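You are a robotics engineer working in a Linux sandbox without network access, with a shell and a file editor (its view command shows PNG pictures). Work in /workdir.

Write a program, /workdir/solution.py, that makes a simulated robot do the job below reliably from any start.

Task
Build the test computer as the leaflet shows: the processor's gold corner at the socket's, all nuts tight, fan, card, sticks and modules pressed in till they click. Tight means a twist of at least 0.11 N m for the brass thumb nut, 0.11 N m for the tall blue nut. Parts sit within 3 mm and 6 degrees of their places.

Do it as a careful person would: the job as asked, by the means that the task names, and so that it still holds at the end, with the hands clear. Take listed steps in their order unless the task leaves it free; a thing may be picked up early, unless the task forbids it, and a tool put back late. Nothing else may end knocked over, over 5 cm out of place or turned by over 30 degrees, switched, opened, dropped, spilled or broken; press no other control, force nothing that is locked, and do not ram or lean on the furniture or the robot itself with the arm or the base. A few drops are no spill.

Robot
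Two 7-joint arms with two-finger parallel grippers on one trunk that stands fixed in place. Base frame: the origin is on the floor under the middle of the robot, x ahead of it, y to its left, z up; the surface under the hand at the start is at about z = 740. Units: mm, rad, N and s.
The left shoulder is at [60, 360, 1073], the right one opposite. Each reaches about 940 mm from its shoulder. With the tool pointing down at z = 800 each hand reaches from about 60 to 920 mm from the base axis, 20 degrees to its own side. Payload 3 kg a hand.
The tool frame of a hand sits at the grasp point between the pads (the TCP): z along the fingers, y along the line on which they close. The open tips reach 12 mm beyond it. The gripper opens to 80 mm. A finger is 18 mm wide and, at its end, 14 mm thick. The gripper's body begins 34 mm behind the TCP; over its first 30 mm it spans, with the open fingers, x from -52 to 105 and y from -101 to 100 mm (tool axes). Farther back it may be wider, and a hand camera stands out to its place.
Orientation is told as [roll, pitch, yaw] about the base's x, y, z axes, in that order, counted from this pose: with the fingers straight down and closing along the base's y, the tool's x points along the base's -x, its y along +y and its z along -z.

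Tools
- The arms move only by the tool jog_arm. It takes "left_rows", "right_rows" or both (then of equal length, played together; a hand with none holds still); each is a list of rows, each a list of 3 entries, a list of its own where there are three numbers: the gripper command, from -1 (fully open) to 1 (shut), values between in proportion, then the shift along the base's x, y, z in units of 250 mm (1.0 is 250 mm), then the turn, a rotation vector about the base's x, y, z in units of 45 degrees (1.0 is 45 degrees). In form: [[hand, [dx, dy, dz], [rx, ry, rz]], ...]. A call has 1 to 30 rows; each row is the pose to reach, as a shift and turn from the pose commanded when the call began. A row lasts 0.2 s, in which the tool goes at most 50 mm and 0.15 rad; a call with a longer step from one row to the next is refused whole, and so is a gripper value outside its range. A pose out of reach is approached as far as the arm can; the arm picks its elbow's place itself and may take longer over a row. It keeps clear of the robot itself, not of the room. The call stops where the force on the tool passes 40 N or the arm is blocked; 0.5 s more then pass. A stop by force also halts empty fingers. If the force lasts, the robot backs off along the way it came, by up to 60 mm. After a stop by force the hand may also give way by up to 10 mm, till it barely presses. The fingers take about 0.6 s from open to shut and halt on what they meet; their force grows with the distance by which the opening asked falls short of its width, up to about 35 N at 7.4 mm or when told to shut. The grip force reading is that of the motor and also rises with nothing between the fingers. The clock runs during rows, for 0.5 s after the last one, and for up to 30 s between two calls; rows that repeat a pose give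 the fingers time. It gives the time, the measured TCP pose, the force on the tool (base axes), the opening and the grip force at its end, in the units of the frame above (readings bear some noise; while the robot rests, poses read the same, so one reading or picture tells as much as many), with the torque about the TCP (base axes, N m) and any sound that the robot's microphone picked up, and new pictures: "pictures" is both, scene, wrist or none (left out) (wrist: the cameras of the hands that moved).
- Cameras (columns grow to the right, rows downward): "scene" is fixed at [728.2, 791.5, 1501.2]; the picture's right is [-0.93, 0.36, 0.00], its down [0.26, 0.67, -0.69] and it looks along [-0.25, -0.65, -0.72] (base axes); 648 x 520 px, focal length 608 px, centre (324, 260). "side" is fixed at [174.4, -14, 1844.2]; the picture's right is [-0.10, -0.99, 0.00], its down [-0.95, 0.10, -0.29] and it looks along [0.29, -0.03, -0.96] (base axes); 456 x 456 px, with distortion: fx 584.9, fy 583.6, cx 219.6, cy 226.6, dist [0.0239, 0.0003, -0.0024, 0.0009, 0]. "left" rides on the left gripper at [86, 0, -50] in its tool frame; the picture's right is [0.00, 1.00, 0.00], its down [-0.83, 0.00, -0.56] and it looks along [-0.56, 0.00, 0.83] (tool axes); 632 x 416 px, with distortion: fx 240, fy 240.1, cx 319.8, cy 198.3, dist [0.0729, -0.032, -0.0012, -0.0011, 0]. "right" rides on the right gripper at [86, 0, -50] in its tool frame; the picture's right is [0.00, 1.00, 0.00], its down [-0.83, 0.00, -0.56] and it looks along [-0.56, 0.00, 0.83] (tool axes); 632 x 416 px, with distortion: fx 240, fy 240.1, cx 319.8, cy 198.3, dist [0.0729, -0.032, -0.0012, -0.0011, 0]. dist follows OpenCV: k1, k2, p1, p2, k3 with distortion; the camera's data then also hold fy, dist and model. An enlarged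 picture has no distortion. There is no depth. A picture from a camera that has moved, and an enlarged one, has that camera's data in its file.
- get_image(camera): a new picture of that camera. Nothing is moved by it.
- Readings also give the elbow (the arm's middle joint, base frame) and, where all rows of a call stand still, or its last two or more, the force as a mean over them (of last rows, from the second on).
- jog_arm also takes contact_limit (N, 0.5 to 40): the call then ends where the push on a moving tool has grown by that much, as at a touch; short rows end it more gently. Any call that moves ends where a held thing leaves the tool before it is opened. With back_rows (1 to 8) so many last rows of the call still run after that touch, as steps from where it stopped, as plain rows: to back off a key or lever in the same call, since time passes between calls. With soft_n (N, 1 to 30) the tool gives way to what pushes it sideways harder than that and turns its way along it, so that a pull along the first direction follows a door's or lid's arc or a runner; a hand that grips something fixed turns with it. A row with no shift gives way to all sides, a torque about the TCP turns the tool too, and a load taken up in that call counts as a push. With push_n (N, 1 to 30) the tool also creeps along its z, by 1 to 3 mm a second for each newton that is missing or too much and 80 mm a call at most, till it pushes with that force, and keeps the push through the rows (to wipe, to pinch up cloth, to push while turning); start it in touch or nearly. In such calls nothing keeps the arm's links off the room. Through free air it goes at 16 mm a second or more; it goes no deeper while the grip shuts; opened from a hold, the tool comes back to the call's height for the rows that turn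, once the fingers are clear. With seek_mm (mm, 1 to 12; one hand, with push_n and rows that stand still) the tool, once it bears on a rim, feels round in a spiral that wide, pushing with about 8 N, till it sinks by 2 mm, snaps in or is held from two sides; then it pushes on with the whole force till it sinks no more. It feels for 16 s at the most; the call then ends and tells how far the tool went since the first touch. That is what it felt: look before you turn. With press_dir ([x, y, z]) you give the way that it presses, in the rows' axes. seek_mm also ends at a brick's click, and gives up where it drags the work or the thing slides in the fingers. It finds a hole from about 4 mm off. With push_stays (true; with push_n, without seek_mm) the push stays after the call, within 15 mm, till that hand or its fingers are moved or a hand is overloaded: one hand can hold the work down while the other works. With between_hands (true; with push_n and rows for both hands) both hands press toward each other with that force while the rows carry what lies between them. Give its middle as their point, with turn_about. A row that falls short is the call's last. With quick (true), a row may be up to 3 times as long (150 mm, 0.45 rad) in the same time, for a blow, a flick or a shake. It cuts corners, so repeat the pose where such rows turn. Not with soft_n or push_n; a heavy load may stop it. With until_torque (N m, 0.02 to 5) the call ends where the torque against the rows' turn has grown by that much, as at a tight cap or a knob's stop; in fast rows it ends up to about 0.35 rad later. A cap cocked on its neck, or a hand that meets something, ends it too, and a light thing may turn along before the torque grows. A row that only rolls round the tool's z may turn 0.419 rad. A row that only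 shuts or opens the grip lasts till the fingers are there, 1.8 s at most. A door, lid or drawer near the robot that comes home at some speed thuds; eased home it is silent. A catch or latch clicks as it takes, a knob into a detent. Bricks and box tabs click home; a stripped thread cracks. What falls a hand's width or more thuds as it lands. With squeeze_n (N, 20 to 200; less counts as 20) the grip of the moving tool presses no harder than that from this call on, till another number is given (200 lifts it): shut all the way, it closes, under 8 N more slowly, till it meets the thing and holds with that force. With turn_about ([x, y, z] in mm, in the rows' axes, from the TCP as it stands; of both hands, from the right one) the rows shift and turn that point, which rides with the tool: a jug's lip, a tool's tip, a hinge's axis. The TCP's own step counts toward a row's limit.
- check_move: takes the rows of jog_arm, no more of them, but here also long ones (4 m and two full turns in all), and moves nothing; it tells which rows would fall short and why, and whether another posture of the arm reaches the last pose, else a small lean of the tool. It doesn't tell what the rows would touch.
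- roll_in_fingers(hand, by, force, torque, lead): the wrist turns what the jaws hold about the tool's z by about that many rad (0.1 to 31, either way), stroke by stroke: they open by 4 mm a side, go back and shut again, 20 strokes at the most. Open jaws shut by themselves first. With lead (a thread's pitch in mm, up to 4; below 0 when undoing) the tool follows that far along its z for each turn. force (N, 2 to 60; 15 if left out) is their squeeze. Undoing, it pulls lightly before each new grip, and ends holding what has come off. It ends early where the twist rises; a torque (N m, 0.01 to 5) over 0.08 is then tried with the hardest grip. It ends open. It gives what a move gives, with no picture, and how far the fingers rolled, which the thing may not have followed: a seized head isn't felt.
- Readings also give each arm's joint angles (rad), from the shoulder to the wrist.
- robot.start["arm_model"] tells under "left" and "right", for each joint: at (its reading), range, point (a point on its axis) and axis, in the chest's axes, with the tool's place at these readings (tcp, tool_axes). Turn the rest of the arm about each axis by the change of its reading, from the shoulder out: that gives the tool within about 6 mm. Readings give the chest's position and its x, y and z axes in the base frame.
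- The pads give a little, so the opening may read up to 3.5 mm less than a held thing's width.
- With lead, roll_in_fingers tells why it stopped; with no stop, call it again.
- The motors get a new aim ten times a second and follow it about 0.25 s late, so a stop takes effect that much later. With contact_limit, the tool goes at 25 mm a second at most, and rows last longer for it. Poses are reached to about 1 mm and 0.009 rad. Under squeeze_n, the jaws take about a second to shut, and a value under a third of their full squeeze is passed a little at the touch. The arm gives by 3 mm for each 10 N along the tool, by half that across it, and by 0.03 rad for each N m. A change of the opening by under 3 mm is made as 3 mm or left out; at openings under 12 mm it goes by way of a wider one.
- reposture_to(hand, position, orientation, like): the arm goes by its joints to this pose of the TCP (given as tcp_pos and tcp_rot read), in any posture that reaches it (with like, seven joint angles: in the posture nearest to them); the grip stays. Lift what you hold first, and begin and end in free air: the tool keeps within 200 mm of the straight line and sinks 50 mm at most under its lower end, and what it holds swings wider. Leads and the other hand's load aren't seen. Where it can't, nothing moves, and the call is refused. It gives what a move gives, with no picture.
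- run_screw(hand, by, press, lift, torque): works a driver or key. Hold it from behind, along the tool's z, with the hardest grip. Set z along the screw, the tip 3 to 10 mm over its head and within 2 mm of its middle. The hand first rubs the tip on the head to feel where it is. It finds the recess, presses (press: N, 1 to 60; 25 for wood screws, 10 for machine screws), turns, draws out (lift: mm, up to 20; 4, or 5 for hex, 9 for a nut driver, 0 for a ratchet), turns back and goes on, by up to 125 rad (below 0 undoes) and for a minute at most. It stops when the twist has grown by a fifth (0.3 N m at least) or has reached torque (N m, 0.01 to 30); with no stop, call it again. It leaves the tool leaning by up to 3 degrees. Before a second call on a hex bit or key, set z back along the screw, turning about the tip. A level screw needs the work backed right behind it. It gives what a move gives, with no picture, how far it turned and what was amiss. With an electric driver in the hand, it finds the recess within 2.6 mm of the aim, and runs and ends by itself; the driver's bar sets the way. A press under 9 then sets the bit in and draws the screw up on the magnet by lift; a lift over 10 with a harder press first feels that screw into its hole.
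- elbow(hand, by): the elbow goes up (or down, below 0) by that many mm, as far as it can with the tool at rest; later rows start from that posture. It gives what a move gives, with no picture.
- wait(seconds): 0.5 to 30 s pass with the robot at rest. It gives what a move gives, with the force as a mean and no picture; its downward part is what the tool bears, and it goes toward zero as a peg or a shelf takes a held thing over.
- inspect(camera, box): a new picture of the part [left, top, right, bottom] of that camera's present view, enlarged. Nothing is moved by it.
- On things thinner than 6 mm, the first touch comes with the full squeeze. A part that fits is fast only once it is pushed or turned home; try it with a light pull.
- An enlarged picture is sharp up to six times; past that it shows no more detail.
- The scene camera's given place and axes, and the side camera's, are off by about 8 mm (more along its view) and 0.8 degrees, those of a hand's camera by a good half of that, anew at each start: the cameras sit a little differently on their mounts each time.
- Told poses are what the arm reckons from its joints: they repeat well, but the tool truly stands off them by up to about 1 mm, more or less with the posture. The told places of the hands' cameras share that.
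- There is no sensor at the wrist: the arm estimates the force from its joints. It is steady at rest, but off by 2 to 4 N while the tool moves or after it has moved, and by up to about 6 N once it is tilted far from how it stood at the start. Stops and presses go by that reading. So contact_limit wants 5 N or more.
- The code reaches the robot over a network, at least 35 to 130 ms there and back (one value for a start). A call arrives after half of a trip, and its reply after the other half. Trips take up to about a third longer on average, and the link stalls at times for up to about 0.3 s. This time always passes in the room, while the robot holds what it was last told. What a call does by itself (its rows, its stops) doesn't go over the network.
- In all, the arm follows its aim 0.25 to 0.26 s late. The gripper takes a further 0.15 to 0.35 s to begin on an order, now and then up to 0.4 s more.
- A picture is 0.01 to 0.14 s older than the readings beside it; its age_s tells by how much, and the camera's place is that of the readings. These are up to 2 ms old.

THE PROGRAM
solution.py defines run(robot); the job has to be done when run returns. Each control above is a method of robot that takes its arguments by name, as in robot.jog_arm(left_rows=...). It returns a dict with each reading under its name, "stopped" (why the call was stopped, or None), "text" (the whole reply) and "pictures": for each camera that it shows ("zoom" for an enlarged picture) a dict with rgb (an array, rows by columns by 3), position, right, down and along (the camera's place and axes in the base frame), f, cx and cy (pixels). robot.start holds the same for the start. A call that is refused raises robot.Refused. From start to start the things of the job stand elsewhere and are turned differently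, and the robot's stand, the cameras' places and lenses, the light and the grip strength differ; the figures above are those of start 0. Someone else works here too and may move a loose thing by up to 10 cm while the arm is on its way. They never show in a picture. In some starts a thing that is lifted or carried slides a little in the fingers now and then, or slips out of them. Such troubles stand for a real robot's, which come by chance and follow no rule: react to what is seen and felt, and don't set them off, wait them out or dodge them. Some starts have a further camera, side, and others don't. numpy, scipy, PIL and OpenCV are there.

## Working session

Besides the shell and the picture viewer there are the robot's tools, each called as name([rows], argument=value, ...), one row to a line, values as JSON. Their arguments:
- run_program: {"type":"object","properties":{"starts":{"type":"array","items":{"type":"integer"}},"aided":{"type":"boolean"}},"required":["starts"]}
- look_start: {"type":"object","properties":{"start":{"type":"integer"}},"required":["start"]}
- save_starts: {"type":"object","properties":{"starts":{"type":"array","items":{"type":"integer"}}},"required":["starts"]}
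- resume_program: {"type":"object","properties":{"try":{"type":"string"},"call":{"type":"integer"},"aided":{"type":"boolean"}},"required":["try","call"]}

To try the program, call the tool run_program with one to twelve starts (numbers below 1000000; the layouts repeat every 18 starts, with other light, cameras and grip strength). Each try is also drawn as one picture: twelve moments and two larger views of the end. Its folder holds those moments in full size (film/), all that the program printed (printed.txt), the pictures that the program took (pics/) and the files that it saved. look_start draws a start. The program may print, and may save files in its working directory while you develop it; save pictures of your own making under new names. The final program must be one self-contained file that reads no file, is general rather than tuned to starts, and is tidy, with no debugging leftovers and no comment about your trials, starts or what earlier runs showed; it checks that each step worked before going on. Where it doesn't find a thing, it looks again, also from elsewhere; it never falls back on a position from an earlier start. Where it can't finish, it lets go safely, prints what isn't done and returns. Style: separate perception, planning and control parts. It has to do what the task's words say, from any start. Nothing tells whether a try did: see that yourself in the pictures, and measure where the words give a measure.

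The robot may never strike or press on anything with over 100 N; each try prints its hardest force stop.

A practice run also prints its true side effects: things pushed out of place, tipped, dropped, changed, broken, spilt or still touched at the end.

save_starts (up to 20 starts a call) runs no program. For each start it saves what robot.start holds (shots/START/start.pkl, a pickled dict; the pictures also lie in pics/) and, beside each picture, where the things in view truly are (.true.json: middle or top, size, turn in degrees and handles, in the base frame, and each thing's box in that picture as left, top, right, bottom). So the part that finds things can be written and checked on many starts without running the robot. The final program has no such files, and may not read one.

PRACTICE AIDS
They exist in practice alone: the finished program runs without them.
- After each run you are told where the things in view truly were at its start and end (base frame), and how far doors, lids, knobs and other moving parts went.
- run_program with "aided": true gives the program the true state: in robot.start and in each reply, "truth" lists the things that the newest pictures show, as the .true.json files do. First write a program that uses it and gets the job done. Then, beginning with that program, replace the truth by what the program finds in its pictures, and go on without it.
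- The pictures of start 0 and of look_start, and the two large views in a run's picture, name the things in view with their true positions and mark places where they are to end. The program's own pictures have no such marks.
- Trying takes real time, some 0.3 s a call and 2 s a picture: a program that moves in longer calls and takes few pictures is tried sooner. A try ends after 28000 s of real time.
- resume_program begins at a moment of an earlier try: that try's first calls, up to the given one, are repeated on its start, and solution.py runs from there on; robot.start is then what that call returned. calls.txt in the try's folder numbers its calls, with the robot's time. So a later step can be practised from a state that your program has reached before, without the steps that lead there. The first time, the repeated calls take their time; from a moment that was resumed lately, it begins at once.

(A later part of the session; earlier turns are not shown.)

run_program(starts=[292,293,294,295,296,297,298,299,300,301,302,303])

```text
start 292: the program ran to its end; ended at 1534 s after 865 calls; force stops 0; side effects: none; picture: runs/056_start292/film.png
truly, at the start (base frame, mm): small mainboard middle [658.0, 381.0, 772.0], turned 160.0 degrees; orange board spacer middle [674.0, 184.0, 747.0], turned 101.0 degrees; orange board spacer middle [560.0, 169.0, 747.0], turned 20.0 degrees; orange board spacer middle [482.0, 265.0, 747.0], turned -75.0 degrees; orange board spacer middle [807.0, 385.0, 747.0], turned -117.0 degrees; small processor middle [623.0, -160.0, 757.0], turned -90.0 degrees; heat sink middle [513.0, -330.0, 755.0], turned 109.0 degrees; brass thumb nut middle [601.0, 200.0, 747.0], turned -174.0 degrees; brass thumb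 nut middle [511.0, 39.0, 747.0], turned -104.0 degrees; brass thumb nut middle [499.0, 175.0, 747.0], turned -56.0 degrees; brass thumb nut middle [560.0, 98.0, 747.0], turned -101.0 degrees; tall blue nut middle [466.0, 41.0, 749.0], turned 121.0 degrees; tall blue nut middle [524.0, -103.0, 749.0], turned -9.0 degrees; white sink fan middle [622.0, -226.0, 752.0], turned -98.0 degrees; blue memory stick middle [767.0, -285.0, 762.0], turned -90.0 degrees; blue memory stick middle [725.0, -285.0, 762.0], turned -90.0 degrees
truly, at the end (base frame, mm): small mainboard middle [675.0, 32.0, 797.0], turned -90.0 degrees; orange board spacer middle [597.0, -64.0, 775.0], turned 86.0 degrees; orange board spacer middle [749.0, -64.0, 775.0], turned -84.0 degrees; orange board spacer middle [599.0, 128.0, 775.0], turned -128.0 degrees; orange board spacer middle [750.0, 128.0, 775.0], turned -71.0 degrees; small processor middle [674.0, 14.0, 790.0], turned -90.0 degrees; heat sink middle [675.0, 14.0, 808.0], turned 90.0 degrees; brass thumb nut middle [750.0, 127.0, 791.0], turned 152.0 degrees; brass thumb nut middle [750.0, -65.0, 791.0], turned -127.0 degrees; brass thumb nut middle [598.0, 128.0, 791.0], turned -122.0 degrees; brass thumb nut middle [598.0, -64.0, 791.0], turned 124.0 degrees; tall blue nut middle [674.0, -36.0, 817.0], turned 35.0 degrees; tall blue nut middle [675.0, 64.0, 817.0], turned 21.0 degrees; white sink fan middle [675.0, 14.0, 827.0], turned 0.0 degrees; blue memory stick middle [628.0, 14.0, 803.0], turned -90.0 degrees; blue memory stick middle [720.0, 14.0, 803.0], turned -90.0 degrees
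The computer is built.

start 293: the program ran to its end; ended at 833 s after 578 calls; force stops 0; side effects: none; picture: runs/056_start293/film.png
truly, at the start (base frame, mm): small mainboard middle [582.0, 303.0, 768.0], turned -161.0 degrees; orange board spacer middle [637.0, 204.0, 747.0], turned -93.0 degrees; orange board spacer middle [557.0, 412.0, 747.0], turned -145.0 degrees; orange board spacer middle [524.0, 385.0, 747.0], turned 165.0 degrees; orange board spacer middle [610.0, 451.0, 747.0], turned -9.0 degrees; small processor middle [623.0, -160.0, 757.0], turned -90.0 degrees; heat sink middle [510.0, -237.0, 755.0], turned 11.0 degrees; brass thumb nut middle [471.0, 164.0, 747.0], turned 177.0 degrees; brass thumb nut middle [466.0, 128.0, 747.0], turned -54.0 degrees; brass thumb nut middle [519.0, 82.0, 747.0], turned 77.0 degrees; brass thumb nut middle [535.0, 15.0, 747.0], turned -90.0 degrees; tall blue nut middle [502.0, -46.0, 749.0], turned 39.0 degrees; tall blue nut middle [510.0, -99.0, 749.0], turned 34.0 degrees; white sink fan middle [620.0, -250.0, 752.0], turned -90.0 degrees; blue memory stick middle [767.0, -285.0, 762.0], turned -90.0 degrees; blue memory stick middle [725.0, -285.0, 762.0], turned -90.0 degrees
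truly, at the end (base frame, mm): small mainboard middle [647.0, 349.0, 772.0], turned -90.0 degrees; orange board spacer middle [750.0, 126.0, 775.0], turned -78.0 degrees; orange board spacer middle [34.0, 168.0, 52.0], turned 46.0 degrees; orange board spacer middle [599.0, -66.0, 775.0], turned -162.0 degrees; orange board spacer middle [751.0, -66.0, 775.0], turned 79.0 degrees; small processor middle [623.0, -160.0, 757.0], turned -90.0 degrees; heat sink middle [510.0, -237.0, 755.0], turned 11.0 degrees; brass thumb nut middle [471.0, 164.0, 747.0], turned 177.0 degrees; brass thumb nut middle [466.0, 128.0, 747.0], turned -54.0 degrees; brass thumb nut middle [519.0, 82.0, 747.0], turned 77.0 degrees; brass thumb nut middle [535.0, 15.0, 747.0], turned -90.0 degrees; tall blue nut middle [502.0, -46.0, 749.0], turned 39.0 degrees; tall blue nut middle [510.0, -99.0, 749.0], turned 34.0 degrees; white sink fan middle [620.0, -250.0, 752.0], turned -90.0 degrees; blue memory stick middle [767.0, -285.0, 762.0], turned -90.0 degrees; blue memory stick middle [725.0, -285.0, 762.0], turned -90.0 degrees
Trouble: the spacer slipped out of the fingers.
Trouble: no spacer is to be seen.
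Trouble: no spacer is to be seen.
Trouble: no spacer is to be seen.
Trouble: no spacer is to be seen.
Trouble: no spacer is to be seen.
Trouble: no spacer is to be seen.
Trouble: no spacer is to be seen.
Trouble: no spacer is to be seen.
Trouble: no spacer is to be seen.
Trouble: no spacer is to be seen.
Trouble: no spacer is to be seen.
Stopped: the spacer does not get to its place.
Not done: spacer, mainboard, brass nut, brass nut, brass nut, brass nut, processor, heat sink, blue nut, blue nut, fan, memory stick, memory stick, network card, red module, purple module, yellow module

start 294: the program ran to its end; ended at 1683 s after 885 calls; force stops 0; side effects: none; picture: runs/056_start294/film.png
truly, at the start (base frame, mm): small mainboard middle [454.0, 246.0, 765.0], turned 89.0 degrees; orange board spacer middle [568.0, 76.0, 747.0], turned 127.0 degrees; orange board spacer middle [404.0, 114.0, 747.0], turned 77.0 degrees; orange board spacer middle [669.0, 200.0, 747.0], turned -137.0 degrees; orange board spacer middle [383.0, 6.0, 747.0], turned -43.0 degrees; small processor middle [523.0, -260.0, 757.0], turned -90.0 degrees; heat sink middle [408.0, -328.0, 755.0], turned 125.0 degrees; brass thumb nut middle [504.0, 94.0, 747.0], turned 163.0 degrees; brass thumb nut middle [457.0, 48.0, 747.0], turned -26.0 degrees; brass thumb nut middle [446.0, -36.0, 747.0], turned -86.0 degrees; brass thumb nut middle [415.0, 43.0, 747.0], turned -1.0 degrees; tall blue nut middle [451.0, -181.0, 749.0], turned -45.0 degrees; tall blue nut middle [365.0, -121.0, 749.0], turned 76.0 degrees; white sink fan middle [524.0, -376.0, 752.0], turned -93.0 degrees; blue memory stick middle [667.0, -385.0, 762.0], turned -90.0 degrees; blue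 memory stick middle [625.0, -385.0, 762.0], turned -90.0 degrees
truly, at the end (base frame, mm): small mainboard middle [573.0, -72.0, 797.0], turned -90.0 degrees; orange board spacer middle [496.0, -166.0, 775.0], turned 73.0 degrees; orange board spacer middle [649.0, -168.0, 775.0], turned 20.0 degrees; orange board spacer middle [649.0, 25.0, 775.0], turned -122.0 degrees; orange board spacer middle [497.0, 25.0, 775.0], turned -28.0 degrees; small processor middle [573.0, -89.0, 790.0], turned -90.0 degrees; heat sink middle [573.0, -90.0, 808.0], turned -90.0 degrees; brass thumb nut middle [649.0, 25.0, 791.0], turned 177.0 degrees; brass thumb nut middle [497.0, 25.0, 791.0], turned -167.0 degrees; brass thumb nut middle [497.0, -167.0, 791.0], turned -30.0 degrees; brass thumb nut middle [649.0, -167.0, 791.0], turned -23.0 degrees; tall blue nut middle [573.0, -140.0, 817.0], turned 1.0 degrees; tall blue nut middle [573.0, -40.0, 817.0], turned 22.0 degrees; white sink fan middle [573.0, -90.0, 827.0], turned -90.0 degrees; blue memory stick middle [619.0, -90.0, 803.0], turned -90.0 degrees; blue memory stick middle [527.0, -90.0, 803.0], turned -90.0 degrees
Trouble: the fingers did not get the spacer.
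Trouble: the brass nut slipped out of the fingers.
The computer is built.

start 295: the program ran to its end; ended at 1690 s after 897 calls; force stops 0; side effects: none; picture: runs/056_start295/film.png
truly, at the start (base frame, mm): small mainboard middle [517.0, 312.0, 768.0], turned -110.0 degrees; orange board spacer middle [399.0, 89.0, 747.0], turned -153.0 degrees; orange board spacer middle [693.0, 225.0, 747.0], turned -109.0 degrees; orange board spacer middle [546.0, 96.0, 747.0], turned -30.0 degrees; small processor middle [528.0, -259.0, 757.0], turned -84.0 degrees; heat sink middle [411.0, -292.0, 755.0], turned -85.0 degrees; brass thumb nut middle [389.0, -23.0, 747.0], turned 42.0 degrees; brass thumb nut middle [392.0, 23.0, 747.0], turned -103.0 degrees; brass thumb nut middle [449.0, 27.0, 747.0], turned -25.0 degrees; brass thumb nut middle [417.0, -87.0, 747.0], turned -72.0 degrees; tall blue nut middle [462.0, -149.0, 749.0], turned 35.0 degrees; tall blue nut middle [404.0, -156.0, 749.0], turned 90.0 degrees; white sink fan middle [495.0, -368.0, 752.0], turned 77.0 degrees; blue memory stick middle [667.0, -385.0, 762.0], turned -90.0 degrees; blue memory stick middle [625.0, -385.0, 762.0], turned -90.0 degrees; green network card middle [625.0, -252.0, 776.0], turned -90.0 degrees
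truly, at the end (base frame, mm): small mainboard middle [573.0, -70.0, 797.0], turned -91.0 degrees; orange board spacer middle [647.0, -168.0, 775.0], turned 147.0 degrees; orange board spacer middle [499.0, 27.0, 775.0], turned 149.0 degrees; orange board spacer middle [495.0, -165.0, 775.0], turned 161.0 degrees; orange board spacer middle [651.0, 24.0, 775.0], turned 44.0 degrees; small processor middle [572.0, -88.0, 790.0], turned -91.0 degrees; heat sink middle [573.0, -88.0, 808.0], turned -91.0 degrees; brass thumb nut middle [495.0, -165.0, 791.0], turned 11.0 degrees; brass thumb nut middle [499.0, 27.0, 791.0], turned 180.0 degrees; brass thumb nut middle [647.0, -168.0, 791.0], turned -173.0 degrees; brass thumb nut middle [651.0, 24.0, 791.0], turned -14.0 degrees; tall blue nut middle [574.0, -38.0, 817.0], turned 0.0 degrees; tall blue nut middle [571.0, -138.0, 817.0], turned -2.0 degrees; white sink fan middle [573.0, -88.0, 827.0], turned 179.0 degrees; blue memory stick middle [618.0, -89.0, 803.0], turned -91.0 degrees; blue memory stick middle [526.0, -87.0, 803.0], turned -91.0 degrees
Trouble: the fingers did not get the spacer.
The computer is built.

start 296: the program ran to its end; ended at 1733 s after 901 calls; force stops 1, the hardest at 40 N; side effects: none; picture: runs/056_start296/film.png
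truly, at the start (base frame, mm): small mainboard middle [738.0, 298.0, 772.0], turned 93.0 degrees; orange board spacer middle [593.0, 97.0, 747.0], turned 107.0 degrees; orange board spacer middle [541.0, 351.0, 747.0], turned -45.0 degrees; orange board spacer middle [549.0, -62.0, 747.0], turned 50.0 degrees; small processor middle [674.0, -213.0, 757.0], turned -89.0 degrees; heat sink middle [574.0, -272.0, 755.0], turned 89.0 degrees; brass thumb nut middle [567.0, 227.0, 747.0], turned 164.0 degrees; brass thumb nut middle [524.0, 73.0, 747.0], turned -57.0 degrees; brass thumb nut middle [582.0, -121.0, 747.0], turned -98.0 degrees; brass thumb nut middle [599.0, -71.0, 747.0], turned 38.0 degrees; tall blue nut middle [538.0, -131.0, 749.0], turned -118.0 degrees; tall blue nut middle [598.0, -181.0, 749.0], turned 18.0 degrees; white sink fan middle [665.0, -310.0, 752.0], turned -88.0 degrees; blue memory stick middle [817.0, -335.0, 762.0], turned -90.0 degrees; blue memory stick middle [775.0, -335.0, 762.0], turned -90.0 degrees; green network card middle [775.0, -202.0, 776.0], turned -90.0 degrees
truly, at the end (base frame, mm): small mainboard middle [720.0, -22.0, 797.0], turned -91.0 degrees; orange board spacer middle [642.0, -115.0, 775.0], turned 41.0 degrees; orange board spacer middle [794.0, -119.0, 775.0], turned -21.0 degrees; orange board spacer middle [646.0, 76.0, 775.0], turned -91.0 degrees; orange board spacer middle [798.0, 74.0, 775.0], turned 155.0 degrees; small processor middle [719.0, -40.0, 790.0], turned -91.0 degrees; heat sink middle [719.0, -40.0, 808.0], turned 89.0 degrees; brass thumb nut middle [646.0, 76.0, 791.0], turned 117.0 degrees; brass thumb nut middle [798.0, 73.0, 791.0], turned 37.0 degrees; brass thumb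 nut middle [794.0, -119.0, 791.0], turned -155.0 degrees; brass thumb nut middle [642.0, -116.0, 791.0], turned 91.0 degrees; tall blue nut middle [718.0, -90.0, 817.0], turned 164.0 degrees; tall blue nut middle [720.0, 10.0, 817.0], turned 51.0 degrees; white sink fan middle [719.0, -40.0, 827.0], turned -1.0 degrees; blue memory stick middle [673.0, -38.0, 803.0], turned -91.0 degrees; blue memory stick middle [765.0, -41.0, 803.0], turned -91.0 degrees
Trouble: the fingers did not get the brass nut.
The computer is built.

start 297: the program ran to its end; ended at 1746 s after 907 calls; force stops 0; side effects: none; picture: runs/056_start297/film.png
truly, at the start (base frame, mm): small mainboard middle [581.0, 295.0, 772.0], turned -154.0 degrees; orange board spacer middle [459.0, 115.0, 747.0], turned 20.0 degrees; orange board spacer middle [525.0, 176.0, 747.0], turned 105.0 degrees; orange board spacer middle [534.0, 126.0, 747.0], turned 18.0 degrees; small processor middle [575.0, -260.0, 757.0], turned -88.0 degrees; heat sink middle [468.0, -356.0, 755.0], turned 79.0 degrees; brass thumb nut middle [480.0, 39.0, 747.0], turned -42.0 degrees; brass thumb nut middle [471.0, -84.0, 747.0], turned -22.0 degrees; brass thumb nut middle [526.0, 84.0, 747.0], turned -105.0 degrees; brass thumb nut middle [494.0, -26.0, 747.0], turned -169.0 degrees; tall blue nut middle [460.0, -129.0, 749.0], turned 179.0 degrees; tall blue nut middle [474.0, -215.0, 749.0], turned -159.0 degrees; white sink fan middle [571.0, -326.0, 752.0], turned -93.0 degrees; blue memory stick middle [717.0, -385.0, 762.0], turned -90.0 degrees; blue memory stick middle [675.0, -385.0, 762.0], turned -90.0 degrees; green network card middle [675.0, -252.0, 776.0], turned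 -90.0 degrees
truly, at the end (base frame, mm): small mainboard middle [623.0, -69.0, 797.0], turned -91.0 degrees; orange board spacer middle [546.0, -164.0, 775.0], turned -9.0 degrees; orange board spacer middle [698.0, -166.0, 775.0], turned -70.0 degrees; orange board spacer middle [548.0, 27.0, 775.0], turned 107.0 degrees; orange board spacer middle [699.0, 27.0, 775.0], turned 48.0 degrees; small processor middle [623.0, -88.0, 790.0], turned -91.0 degrees; heat sink middle [623.0, -88.0, 808.0], turned 89.0 degrees; brass thumb nut middle [547.0, -165.0, 791.0], turned -62.0 degrees; brass thumb nut middle [548.0, 27.0, 791.0], turned 18.0 degrees; brass thumb nut middle [700.0, 26.0, 791.0], turned -97.0 degrees; brass thumb nut middle [699.0, -166.0, 791.0], turned 41.0 degrees; tall blue nut middle [624.0, -37.0, 817.0], turned -4.0 degrees; tall blue nut middle [623.0, -137.0, 817.0], turned -79.0 degrees; white sink fan middle [623.0, -88.0, 827.0], turned -1.0 degrees; blue memory stick middle [577.0, -87.0, 803.0], turned -91.0 degrees; blue memory stick middle [669.0, -88.0, 803.0], turned -91.0 degrees
Trouble: the fingers did not get the brass nut.
The computer is built.

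start 298: the program ran to its end; ended at 1723 s after 858 calls; force stops 0; side effects: none; picture: runs/056_start298/film.png
truly, at the start (base frame, mm): small mainboard middle [740.0, 210.0, 772.0], turned -2.0 degrees; orange board spacer middle [597.0, 26.0, 747.0], turned 100.0 degrees; orange board spacer middle [626.0, 264.0, 747.0], turned -132.0 degrees; orange board spacer middle [611.0, 70.0, 747.0], turned -154.0 degrees; orange board spacer middle [553.0, -62.0, 747.0], turned 94.0 degrees; small processor middle [673.0, -310.0, 757.0], turned -90.0 degrees; heat sink middle [558.0, -427.0, 755.0], turned 90.0 degrees; brass thumb nut middle [683.0, 43.0, 747.0], turned -144.0 degrees; brass thumb nut middle [546.0, -130.0, 747.0], turned 20.0 degrees; brass thumb nut middle [602.0, -32.0, 747.0], turned -5.0 degrees; brass thumb nut middle [590.0, -177.0, 747.0], turned 93.0 degrees; tall blue nut middle [538.0, -187.0, 749.0], turned 66.0 degrees; tall blue nut middle [587.0, -312.0, 749.0], turned -8.0 degrees; white sink fan middle [671.0, -378.0, 752.0], turned -90.0 degrees; blue memory stick middle [817.0, -435.0, 762.0], turned -90.0 degrees; blue memory stick middle [775.0, -435.0, 762.0], turned -90.0 degrees
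truly, at the end (base frame, mm): small mainboard middle [725.0, -118.0, 797.0], turned -91.0 degrees; orange board spacer middle [800.0, -215.0, 775.0], turned 54.0 degrees; orange board spacer middle [648.0, -213.0, 775.0], turned -177.0 degrees; orange board spacer middle [802.0, -23.0, 775.0], turned 129.0 degrees; orange board spacer middle [649.0, -22.0, 775.0], turned 94.0 degrees; small processor middle [725.0, -136.0, 790.0], turned -90.0 degrees; heat sink middle [725.0, -136.0, 808.0], turned 90.0 degrees; brass thumb nut middle [801.0, -23.0, 791.0], turned 106.0 degrees; brass thumb nut middle [649.0, -22.0, 791.0], turned 17.0 degrees; brass thumb nut middle [800.0, -215.0, 791.0], turned -143.0 degrees; brass thumb nut middle [648.0, -214.0, 791.0], turned 109.0 degrees; tall blue nut middle [724.0, -186.0, 817.0], turned 143.0 degrees; tall blue nut middle [725.0, -86.0, 817.0], turned 133.0 degrees; white sink fan middle [725.0, -136.0, 827.0], turned 0.0 degrees; blue memory stick middle [679.0, -135.0, 803.0], turned -91.0 degrees; blue memory stick middle [771.0, -136.0, 803.0], turned -91.0 degrees
The computer is built.

start 299: the program ran to its end; ended at 1571 s after 854 calls; force stops 0; side effects: none; picture: runs/056_start299/film.png
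truly, at the start (base frame, mm): small mainboard middle [537.0, 365.0, 772.0], turned 129.0 degrees; orange board spacer middle [441.0, 396.0, 747.0], turned 23.0 degrees; orange board spacer middle [492.0, 453.0, 747.0], turned 11.0 degrees; orange board spacer middle [713.0, 328.0, 747.0], turned 4.0 degrees; orange board spacer middle [440.0, 237.0, 747.0], turned -129.0 degrees; small processor middle [522.0, -161.0, 757.0], turned -92.0 degrees; heat sink middle [473.0, -421.0, 755.0], turned 8.0 degrees; brass thumb nut middle [480.0, 211.0, 747.0], turned 128.0 degrees; brass thumb nut middle [400.0, 48.0, 747.0], turned -63.0 degrees; brass thumb nut middle [455.0, 85.0, 747.0], turned 59.0 degrees; brass thumb nut middle [389.0, -2.0, 747.0], turned 168.0 degrees; tall blue nut middle [447.0, 31.0, 755.0], turned -85.0 degrees; tall blue nut middle [390.0, -49.0, 749.0], turned -151.0 degrees; white sink fan middle [492.0, -238.0, 752.0], turned -109.0 degrees; blue memory stick middle [667.0, -285.0, 762.0], turned -90.0 degrees; blue memory stick middle [625.0, -285.0, 762.0], turned -90.0 degrees
truly, at the end (base frame, mm): small mainboard middle [574.0, 30.0, 797.0], turned -91.0 degrees; orange board spacer middle [499.0, 127.0, 775.0], turned 7.0 degrees; orange board spacer middle [496.0, -65.0, 775.0], turned -50.0 degrees; orange board spacer middle [648.0, -68.0, 775.0], turned 19.0 degrees; orange board spacer middle [651.0, 124.0, 775.0], turned -40.0 degrees; small processor middle [573.0, 12.0, 790.0], turned -91.0 degrees; heat sink middle [574.0, 11.0, 808.0], turned 89.0 degrees; brass thumb nut middle [497.0, -65.0, 791.0], turned 75.0 degrees; brass thumb nut middle [651.0, 125.0, 791.0], turned -95.0 degrees; brass thumb nut middle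 [499.0, 127.0, 791.0], turned 129.0 degrees; brass thumb nut middle [649.0, -67.0, 791.0], turned 159.0 degrees; tall blue nut middle [573.0, -38.0, 817.0], turned -83.0 degrees; tall blue nut middle [574.0, 62.0, 817.0], turned -57.0 degrees; white sink fan middle [574.0, 11.0, 827.0], turned -1.0 degrees; blue memory stick middle [620.0, 11.0, 803.0], turned -91.0 degrees; blue memory stick middle [528.0, 13.0, 803.0], turned -91.0 degrees
The computer is built.

start 300: the program ran to its end; ended at 1862 s after 1015 calls; force stops 0; side effects: none; picture: runs/056_start300/film.png
truly, at the start (base frame, mm): small mainboard middle [619.0, 321.0, 772.0], turned 77.0 degrees; orange board spacer middle [482.0, 307.0, 747.0], turned 35.0 degrees; orange board spacer middle [536.0, 162.0, 747.0], turned -15.0 degrees; small processor middle [623.0, -210.0, 757.0], turned -90.0 degrees; heat sink middle [508.0, -360.0, 755.0], turned -79.0 degrees; brass thumb nut middle [499.0, 139.0, 747.0], turned 99.0 degrees; brass thumb nut middle [606.0, 152.0, 747.0], turned -164.0 degrees; brass thumb nut middle [504.0, 4.0, 747.0], turned -166.0 degrees; brass thumb nut middle [506.0, 63.0, 747.0], turned 50.0 degrees; tall blue nut middle [556.0, -30.0, 749.0], turned 75.0 degrees; tall blue nut middle [530.0, -157.0, 749.0], turned -57.0 degrees; white sink fan middle [623.0, -296.0, 752.0], turned -95.0 degrees; blue memory stick middle [767.0, -335.0, 762.0], turned -90.0 degrees; blue memory stick middle [725.0, -335.0, 762.0], turned -90.0 degrees; green network card middle [725.0, -202.0, 776.0], turned -90.0 degrees; yellow power module middle [673.0, -370.0, 764.0], turned -90.0 degrees
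truly, at the end (base frame, mm): small mainboard middle [674.0, -19.0, 797.0], turned -91.0 degrees; orange board spacer middle [599.0, 78.0, 775.0], turned -109.0 degrees; orange board spacer middle [749.0, -116.0, 775.0], turned -146.0 degrees; orange board spacer middle [751.0, 76.0, 775.0], turned 89.0 degrees; orange board spacer middle [596.0, -115.0, 775.0], turned -53.0 degrees; small processor middle [674.0, -37.0, 790.0], turned -91.0 degrees; heat sink middle [674.0, -37.0, 808.0], turned -91.0 degrees; brass thumb nut middle [596.0, -114.0, 791.0], turned 60.0 degrees; brass thumb nut middle [751.0, 76.0, 791.0], turned 169.0 degrees; brass thumb nut middle [599.0, 78.0, 791.0], turned 126.0 degrees; brass thumb nut middle [748.0, -116.0, 791.0], turned 21.0 degrees; tall blue nut middle [675.0, 13.0, 817.0], turned 54.0 degrees; tall blue nut middle [673.0, -87.0, 817.0], turned 54.0 degrees; white sink fan middle [674.0, -37.0, 827.0], turned -1.0 degrees; blue memory stick middle [628.0, -36.0, 803.0], turned -91.0 degrees; blue memory stick middle [720.0, -38.0, 803.0], turned -91.0 degrees
Trouble: the fingers did not get the spacer.
Trouble: the memory stick slipped out of the fingers.
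Trouble: the memory stick slipped out of the fingers.
Trouble: the right hand did not arrive: out of reach.
The computer is built.

start 301: the program ran to its end; ended at 1725 s after 824 calls; force stops 0; side effects: none; picture: runs/056_start301/film.png
truly, at the start (base frame, mm): small mainboard middle [541.0, 238.0, 769.0], turned -176.0 degrees; orange board spacer middle [467.0, 395.0, 747.0], turned -27.0 degrees; orange board spacer middle [421.0, 15.0, 747.0], turned -25.0 degrees; orange board spacer middle [632.0, 146.0, 747.0], turned 59.0 degrees; orange board spacer middle [485.0, 132.0, 747.0], turned 85.0 degrees; small processor middle [573.0, -210.0, 757.0], turned -90.0 degrees; heat sink middle [466.0, -242.0, 755.0], turned 73.0 degrees; brass thumb nut middle [509.0, 67.0, 747.0], turned -8.0 degrees; brass thumb nut middle [465.0, 60.0, 747.0], turned -41.0 degrees; brass thumb nut middle [504.0, -18.0, 747.0], turned -91.0 degrees; brass thumb nut middle [489.0, -131.0, 747.0], turned -132.0 degrees; tall blue nut middle [456.0, -76.0, 749.0], turned 110.0 degrees; tall blue nut middle [443.0, -134.0, 749.0], turned 1.0 degrees; white sink fan middle [564.0, -337.0, 752.0], turned 106.0 degrees; blue memory stick middle [717.0, -335.0, 762.0], turned -90.0 degrees; blue memory stick middle [675.0, -335.0, 762.0], turned -90.0 degrees
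truly, at the end (base frame, mm): small mainboard middle [623.0, -22.0, 797.0], turned -90.0 degrees; orange board spacer middle [546.0, 75.0, 775.0], turned -117.0 degrees; orange board spacer middle [699.0, 74.0, 775.0], turned 21.0 degrees; orange board spacer middle [547.0, -118.0, 775.0], turned 61.0 degrees; orange board spacer middle [699.0, -118.0, 775.0], turned 8.0 degrees; small processor middle [623.0, -39.0, 790.0], turned -90.0 degrees; heat sink middle [622.0, -40.0, 808.0], turned 90.0 degrees; brass thumb nut middle [699.0, -117.0, 791.0], turned -160.0 degrees; brass thumb nut middle [699.0, 75.0, 791.0], turned -93.0 degrees; brass thumb nut middle [547.0, 75.0, 791.0], turned -34.0 degrees; brass thumb nut middle [547.0, -117.0, 791.0], turned -130.0 degrees; tall blue nut middle [623.0, -90.0, 817.0], turned -13.0 degrees; tall blue nut middle [623.0, 10.0, 817.0], turned 10.0 degrees; white sink fan middle [622.0, -40.0, 827.0], turned 91.0 degrees; blue memory stick middle [577.0, -40.0, 803.0], turned -90.0 degrees; blue memory stick middle [669.0, -40.0, 803.0], turned -90.0 degrees
Trouble: the spacer is not where it was.
The computer is built.

start 302: the program ran to its end; ended at 1640 s after 879 calls; force stops 0; side effects: none; picture: runs/056_start302/film.png
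truly, at the start (base frame, mm): small mainboard middle [745.0, 339.0, 770.0], turned 86.0 degrees; orange board spacer middle [615.0, 377.0, 747.0], turned -92.0 degrees; orange board spacer middle [592.0, 342.0, 747.0], turned -109.0 degrees; orange board spacer middle [540.0, 183.0, 747.0], turned 52.0 degrees; orange board spacer middle [576.0, 407.0, 747.0], turned 39.0 degrees; small processor middle [673.0, -210.0, 757.0], turned -90.0 degrees; heat sink middle [564.0, -420.0, 755.0], turned 9.0 degrees; brass thumb nut middle [557.0, 25.0, 747.0], turned -159.0 degrees; brass thumb nut middle [601.0, 66.0, 747.0], turned -155.0 degrees; brass thumb nut middle [600.0, -4.0, 747.0], turned -127.0 degrees; brass thumb nut middle [539.0, -70.0, 747.0], turned 134.0 degrees; tall blue nut middle [601.0, -60.0, 749.0], turned 175.0 degrees; tall blue nut middle [585.0, -193.0, 749.0], turned 107.0 degrees; white sink fan middle [675.0, -305.0, 752.0], turned -84.0 degrees; blue memory stick middle [817.0, -335.0, 762.0], turned -90.0 degrees; blue memory stick middle [775.0, -335.0, 762.0], turned -90.0 degrees
truly, at the end (base frame, mm): small mainboard middle [723.0, -19.0, 797.0], turned -91.0 degrees; orange board spacer middle [646.0, -115.0, 775.0], turned -137.0 degrees; orange board spacer middle [647.0, 77.0, 775.0], turned 146.0 degrees; orange board spacer middle [798.0, -115.0, 775.0], turned -23.0 degrees; orange board spacer middle [800.0, 76.0, 775.0], turned -141.0 degrees; small processor middle [724.0, -37.0, 790.0], turned -91.0 degrees; heat sink middle [723.0, -37.0, 808.0], turned 90.0 degrees; brass thumb nut middle [798.0, -116.0, 791.0], turned 161.0 degrees; brass thumb nut middle [800.0, 76.0, 791.0], turned 178.0 degrees; brass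 thumb nut middle [646.0, -115.0, 791.0], turned -90.0 degrees; brass thumb nut middle [648.0, 77.0, 791.0], turned 110.0 degrees; tall blue nut middle [723.0, -87.0, 817.0], turned -120.0 degrees; tall blue nut middle [724.0, 13.0, 817.0], turned -113.0 degrees; white sink fan middle [723.0, -37.0, 827.0], turned 0.0 degrees; blue memory stick middle [677.0, -37.0, 803.0], turned -91.0 degrees; blue memory stick middle [769.0, -37.0, 803.0], turned -91.0 degrees
Trouble: the brass nut is not where it was.
The computer is built.

start 303: the program ran to its end; ended at 1631 s after 928 calls; force stops 0; side effects: none; picture: runs/056_start303/film.png
truly, at the start (base frame, mm): small mainboard middle [536.0, 302.0, 768.0], turned -101.0 degrees; orange board spacer middle [552.0, 213.0, 747.0], turned -83.0 degrees; orange board spacer middle [752.0, 157.0, 747.0], turned 110.0 degrees; orange board spacer middle [705.0, 130.0, 747.0], turned 149.0 degrees; small processor middle [623.0, -210.0, 757.0], turned -90.0 degrees; heat sink middle [510.0, -349.0, 755.0], turned 92.0 degrees; brass thumb nut middle [558.0, -40.0, 747.0], turned 71.0 degrees; brass thumb nut middle [631.0, 136.0, 747.0], turned 21.0 degrees; brass thumb nut middle [492.0, 57.0, 747.0], turned 66.0 degrees; brass thumb nut middle [510.0, 1.0, 747.0], turned 180.0 degrees; tall blue nut middle [555.0, 29.0, 755.0], turned -61.0 degrees; tall blue nut middle [498.0, -76.0, 749.0], turned -1.0 degrees; white sink fan middle [604.0, -310.0, 752.0], turned 51.0 degrees; blue memory stick middle [767.0, -335.0, 762.0], turned -90.0 degrees; blue memory stick middle [725.0, -335.0, 762.0], turned -90.0 degrees; green network card middle [725.0, -202.0, 776.0], turned -90.0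 degrees
truly, at the end (base frame, mm): small mainboard middle [674.0, -21.0, 797.0], turned -91.0 degrees; orange board spacer middle [597.0, -118.0, 775.0], turned -168.0 degrees; orange board spacer middle [748.0, -119.0, 775.0], turned 96.0 degrees; orange board spacer middle [750.0, 74.0, 775.0], turned -155.0 degrees; small processor middle [674.0, -39.0, 790.0], turned -91.0 degrees; heat sink middle [673.0, -40.0, 808.0], turned 89.0 degrees; brass thumb nut middle [597.0, -117.0, 791.0], turned 103.0 degrees; brass thumb nut middle [751.0, 74.0, 791.0], turned -3.0 degrees; brass thumb nut middle [749.0, -118.0, 791.0], turned -2.0 degrees; brass thumb nut middle [599.0, 75.0, 791.0], turned -150.0 degrees; tall blue nut middle [674.0, 11.0, 817.0], turned -30.0 degrees; tall blue nut middle [673.0, -89.0, 817.0], turned -96.0 degrees; white sink fan middle [673.0, -40.0, 827.0], turned 89.0 degrees; blue memory stick middle [628.0, -39.0, 803.0], turned -91.0 degrees; blue memory stick middle [720.0, -40.0, 803.0], turned -91.0 degrees; green network card middle [675.0, 53.0, 817.0], turned -91.0 degrees
Trouble: the spacer is not where it was.
The computer is built.
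```

```bash
cd /workdir && cmp solution.py dev/solution_056.py && echo same && python3 dev/ends.py 056; python3 dev/lint.py; wc -l solution.py; cat dev/ends.py
```

```text
same
UNUSED def run 3053
UNUSED arg edges_from eye
SIGNATURE .update 2078
3066 solution.py
import sys,glob,cv2,numpy as np
rows=[]
for d in sorted(glob.glob(f'/workdir/runs/{sys.argv[1]}_*')):
    f=sorted(glob.glob(d+'/film/*.png'))[-1]; im=cv2.imread(f)
    hsv=cv2.cvtColor(im,cv2.COLOR_BGR2HSV); m=((hsv[...,0]>105)&(hsv[...,0]<120)&(hsv[...,1]>130)&(hsv[...,2]>60)).astype('f4')
    y,x=np.unravel_index(cv2.GaussianBlur(m,(0,0),25).argmax(),m.shape); x=np.clip(x,90,im.shape[1]-90); y=np.clip(y,80,im.shape[0]-80)
    c=cv2.resize(im[y-80:y+80,x-90:x+90],None,fx=2.1,fy=2.1,interpolation=cv2.INTER_CUBIC); cv2.putText(c,d[-3:],(3,16),0,0.6,(0,255,255),2); rows.append(c)
while len(rows)%4: rows.append(rows[0]*0)
cv2.imwrite('/workdir/v/a.png',np.vstack([np.hstack(rows[i:i+4]) for i in range(0,len(rows),4)]))
```

View /workdir/v/a.png

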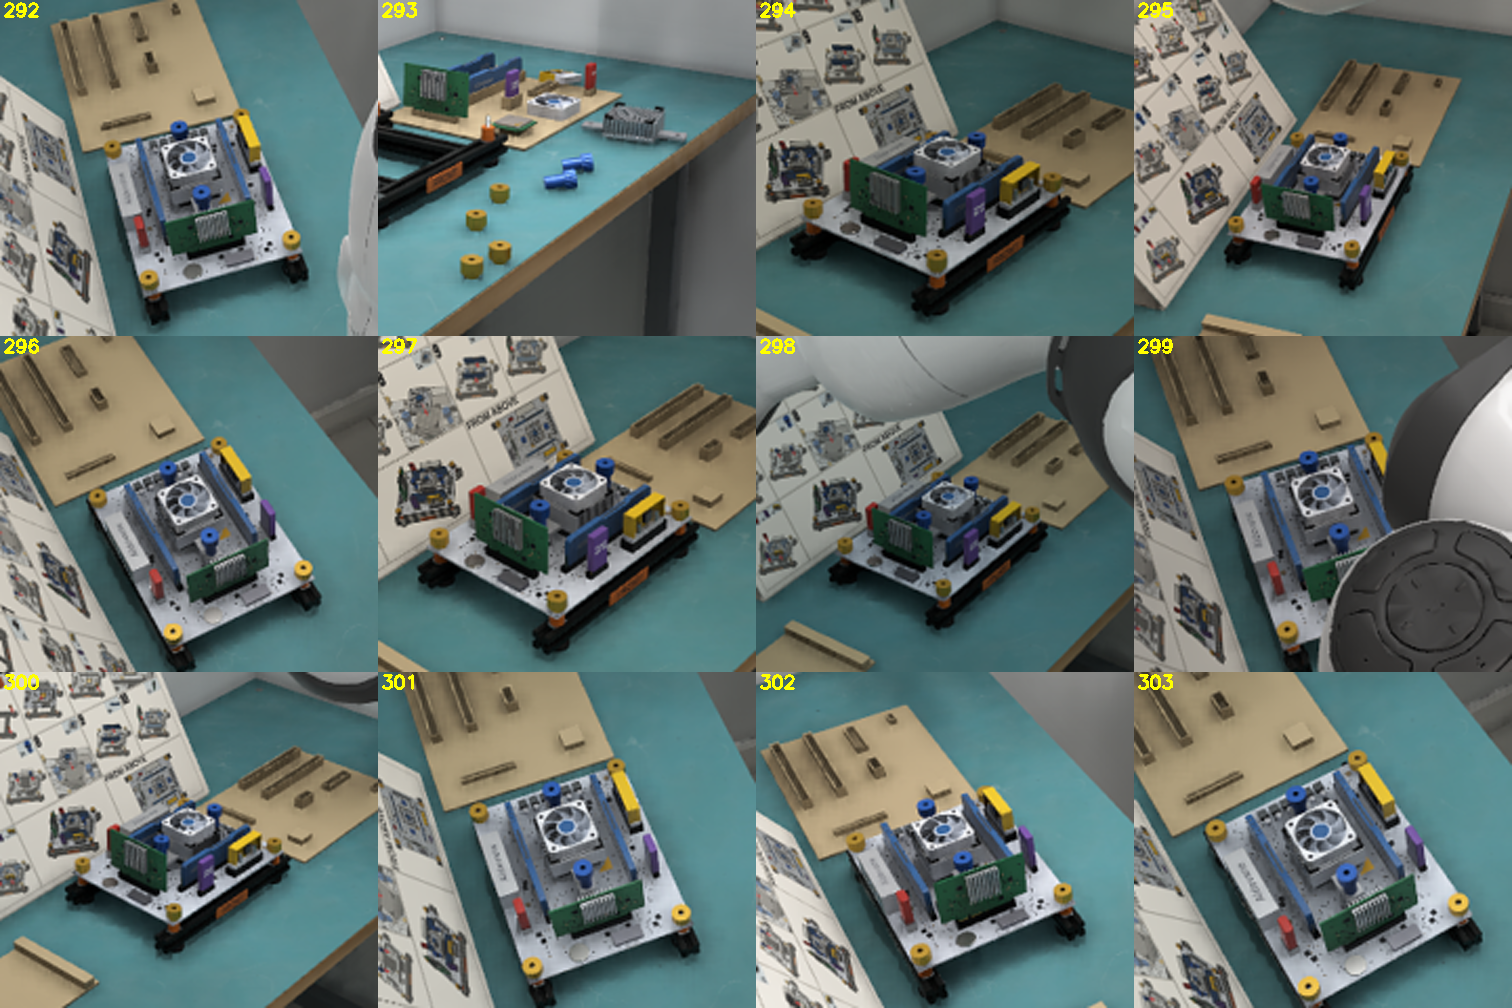

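```bash
cd /workdir && for d in runs/056_*; do echo "== $d"; ls $d; tail -n 6 $d/printed.txt; done
```

```text
== runs/056_start292
calls.txt
film
film.png
pics
printed.txt
solution.py
The computer is built.
== runs/056_start293
calls.txt
film
film.png
pics
printed.txt
solution.py
Trouble: no spacer is to be seen.
Trouble: no spacer is to be seen.
Trouble: no spacer is to be seen.
Trouble: no spacer is to be seen.
Stopped: the spacer does not get to its place.
Not done: spacer, mainboard, brass nut, brass nut, brass nut, brass nut, processor, heat sink, blue nut, blue nut, fan, memory stick, memory stick, network card, red module, purple module, yellow module
== runs/056_start294
calls.txt
film
film.png
pics
printed.txt
solution.py
Trouble: the fingers did not get the spacer.
Trouble: the brass nut slipped out of the fingers.
The computer is built.
== runs/056_start295
calls.txt
film
film.png
pics
printed.txt
solution.py
Trouble: the fingers did not get the spacer.
The computer is built.
== runs/056_start296
calls.txt
film
film.png
pics
printed.txt
solution.py
Trouble: the fingers did not get the brass nut.
The computer is built.
== runs/056_start297
calls.txt
film
film.png
pics
printed.txt
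solution.py
Trouble: the fingers did not get the brass nut.
The computer is built.
== runs/056_start298
calls.txt
film
film.png
pics
printed.txt
solution.py
The computer is built.
== runs/056_start299
calls.txt
film
film.png
pics
printed.txt
solution.py
The computer is built.
== runs/056_start300
calls.txt
film
film.png
pics
printed.txt
solution.py
Trouble: the fingers did not get the spacer.
Trouble: the memory stick slipped out of the fingers.
Trouble: the memory stick slipped out of the fingers.
Trouble: the right hand did not arrive: out of reach.
The computer is built.
== runs/056_start301
calls.txt
film
film.png
pics
printed.txt
solution.py
Trouble: the spacer is not where it was.
The computer is built.
== runs/056_start302
calls.txt
film
film.png
pics
printed.txt
solution.py
Trouble: the brass nut is not where it was.
The computer is built.
== runs/056_start303
calls.txt
film
film.png
pics
printed.txt
solution.py
Trouble: the spacer is not where it was.
The computer is built.
```

View /workdir/runs/056_start299/film.png

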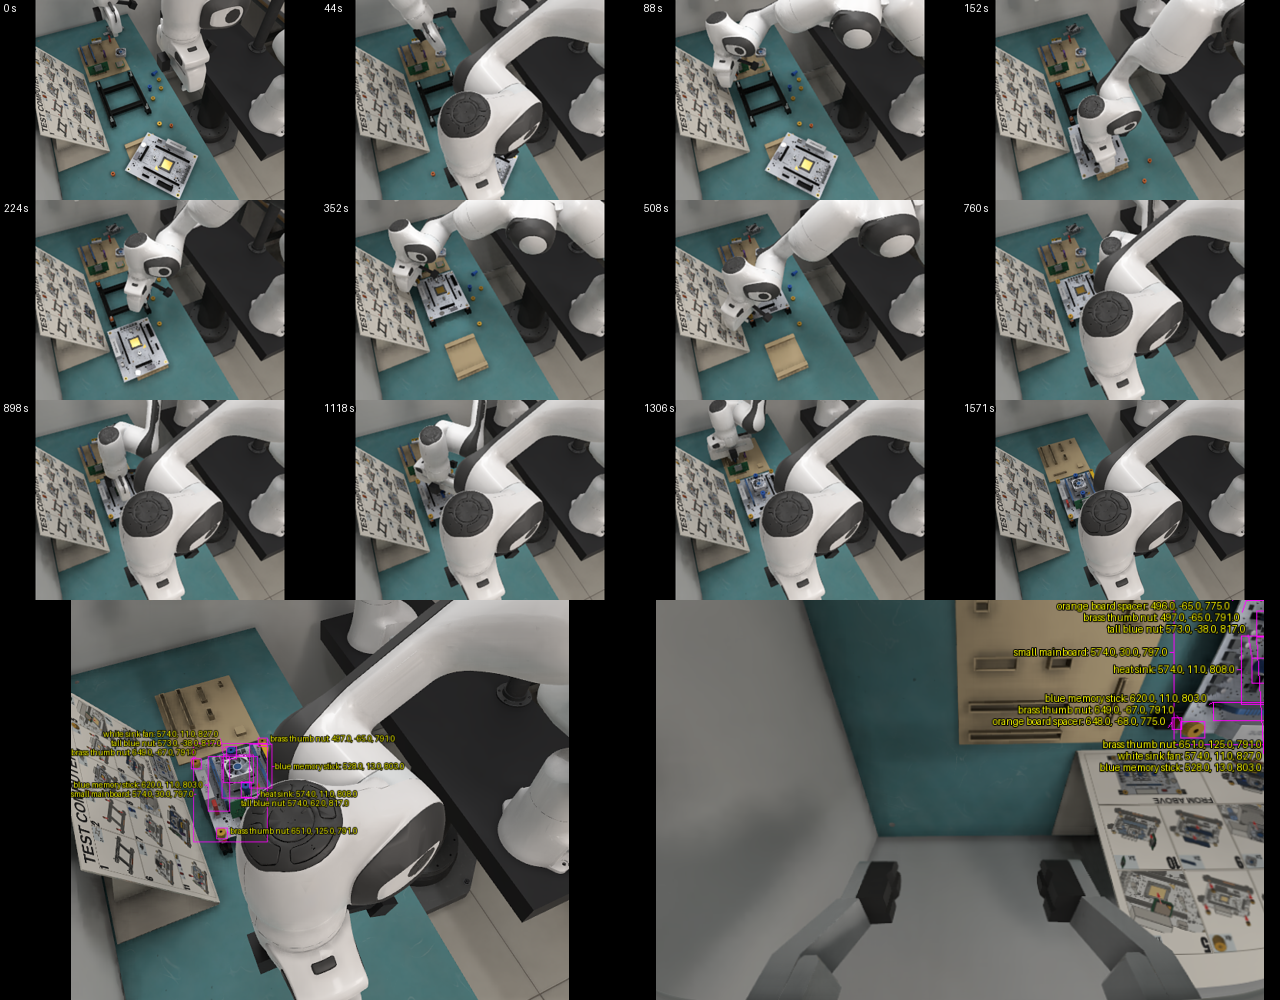

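```bash
cd /workdir && ls runs/056_start299/film; ls runs/056_start299/pics | grep png | tail -n 12; cmp solution.py runs/056_start299/solution.py && echo same; grep -nE "open\(|np\.load|pickle|imread|imwrite|truth|debug|DEBUG" solution.py | head; grep -niE "#.*(start [0-9]|run [0-9]|trial|earlier run)" solution.py | head
```

```text
00_0s.png
01_44s.png
02_88s.png
03_152s.png
04_224s.png
05_352s.png
06_508s.png
07_760s.png
08_898s.png
09_1118s.png
10_1306s.png
11_1571s.png
863_zoom.png
866_zoom.png
872_zoom.png
877_zoom.png
886_zoom.png
891_zoom.png
892_zoom.png
893_zoom.png
902_zoom.png
906_zoom.png
907_zoom.png
914_zoom.png
same
1186:        """Whether a pose has a part lie partly inside a fixture, so that in truth it must lean on that."""
```

```bash
cd /workdir && python3 - <<'E'
import cv2,numpy as np
fs=['877','886','891','892','893','902','906','907','914']
ims=[]
for f in fs:
    im=cv2.imread(f'runs/056_start299/pics/{f}_zoom.png'); s=min(500/im.shape[1],380/im.shape[0]); im=cv2.resize(im,None,fx=s,fy=s,interpolation=cv2.INTER_AREA)
    c=np.zeros((380,500,3),'u1'); c[:im.shape[0],:im.shape[1]]=im[:380,:500]; cv2.putText(c,f,(3,18),0,.6,(0,255,255),2); ims.append(c)
cv2.imwrite('v/end299.png',np.vstack([np.hstack(ims[i:i+3]) for i in (0,3,6)]))
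E
```

```text
(no output)
```

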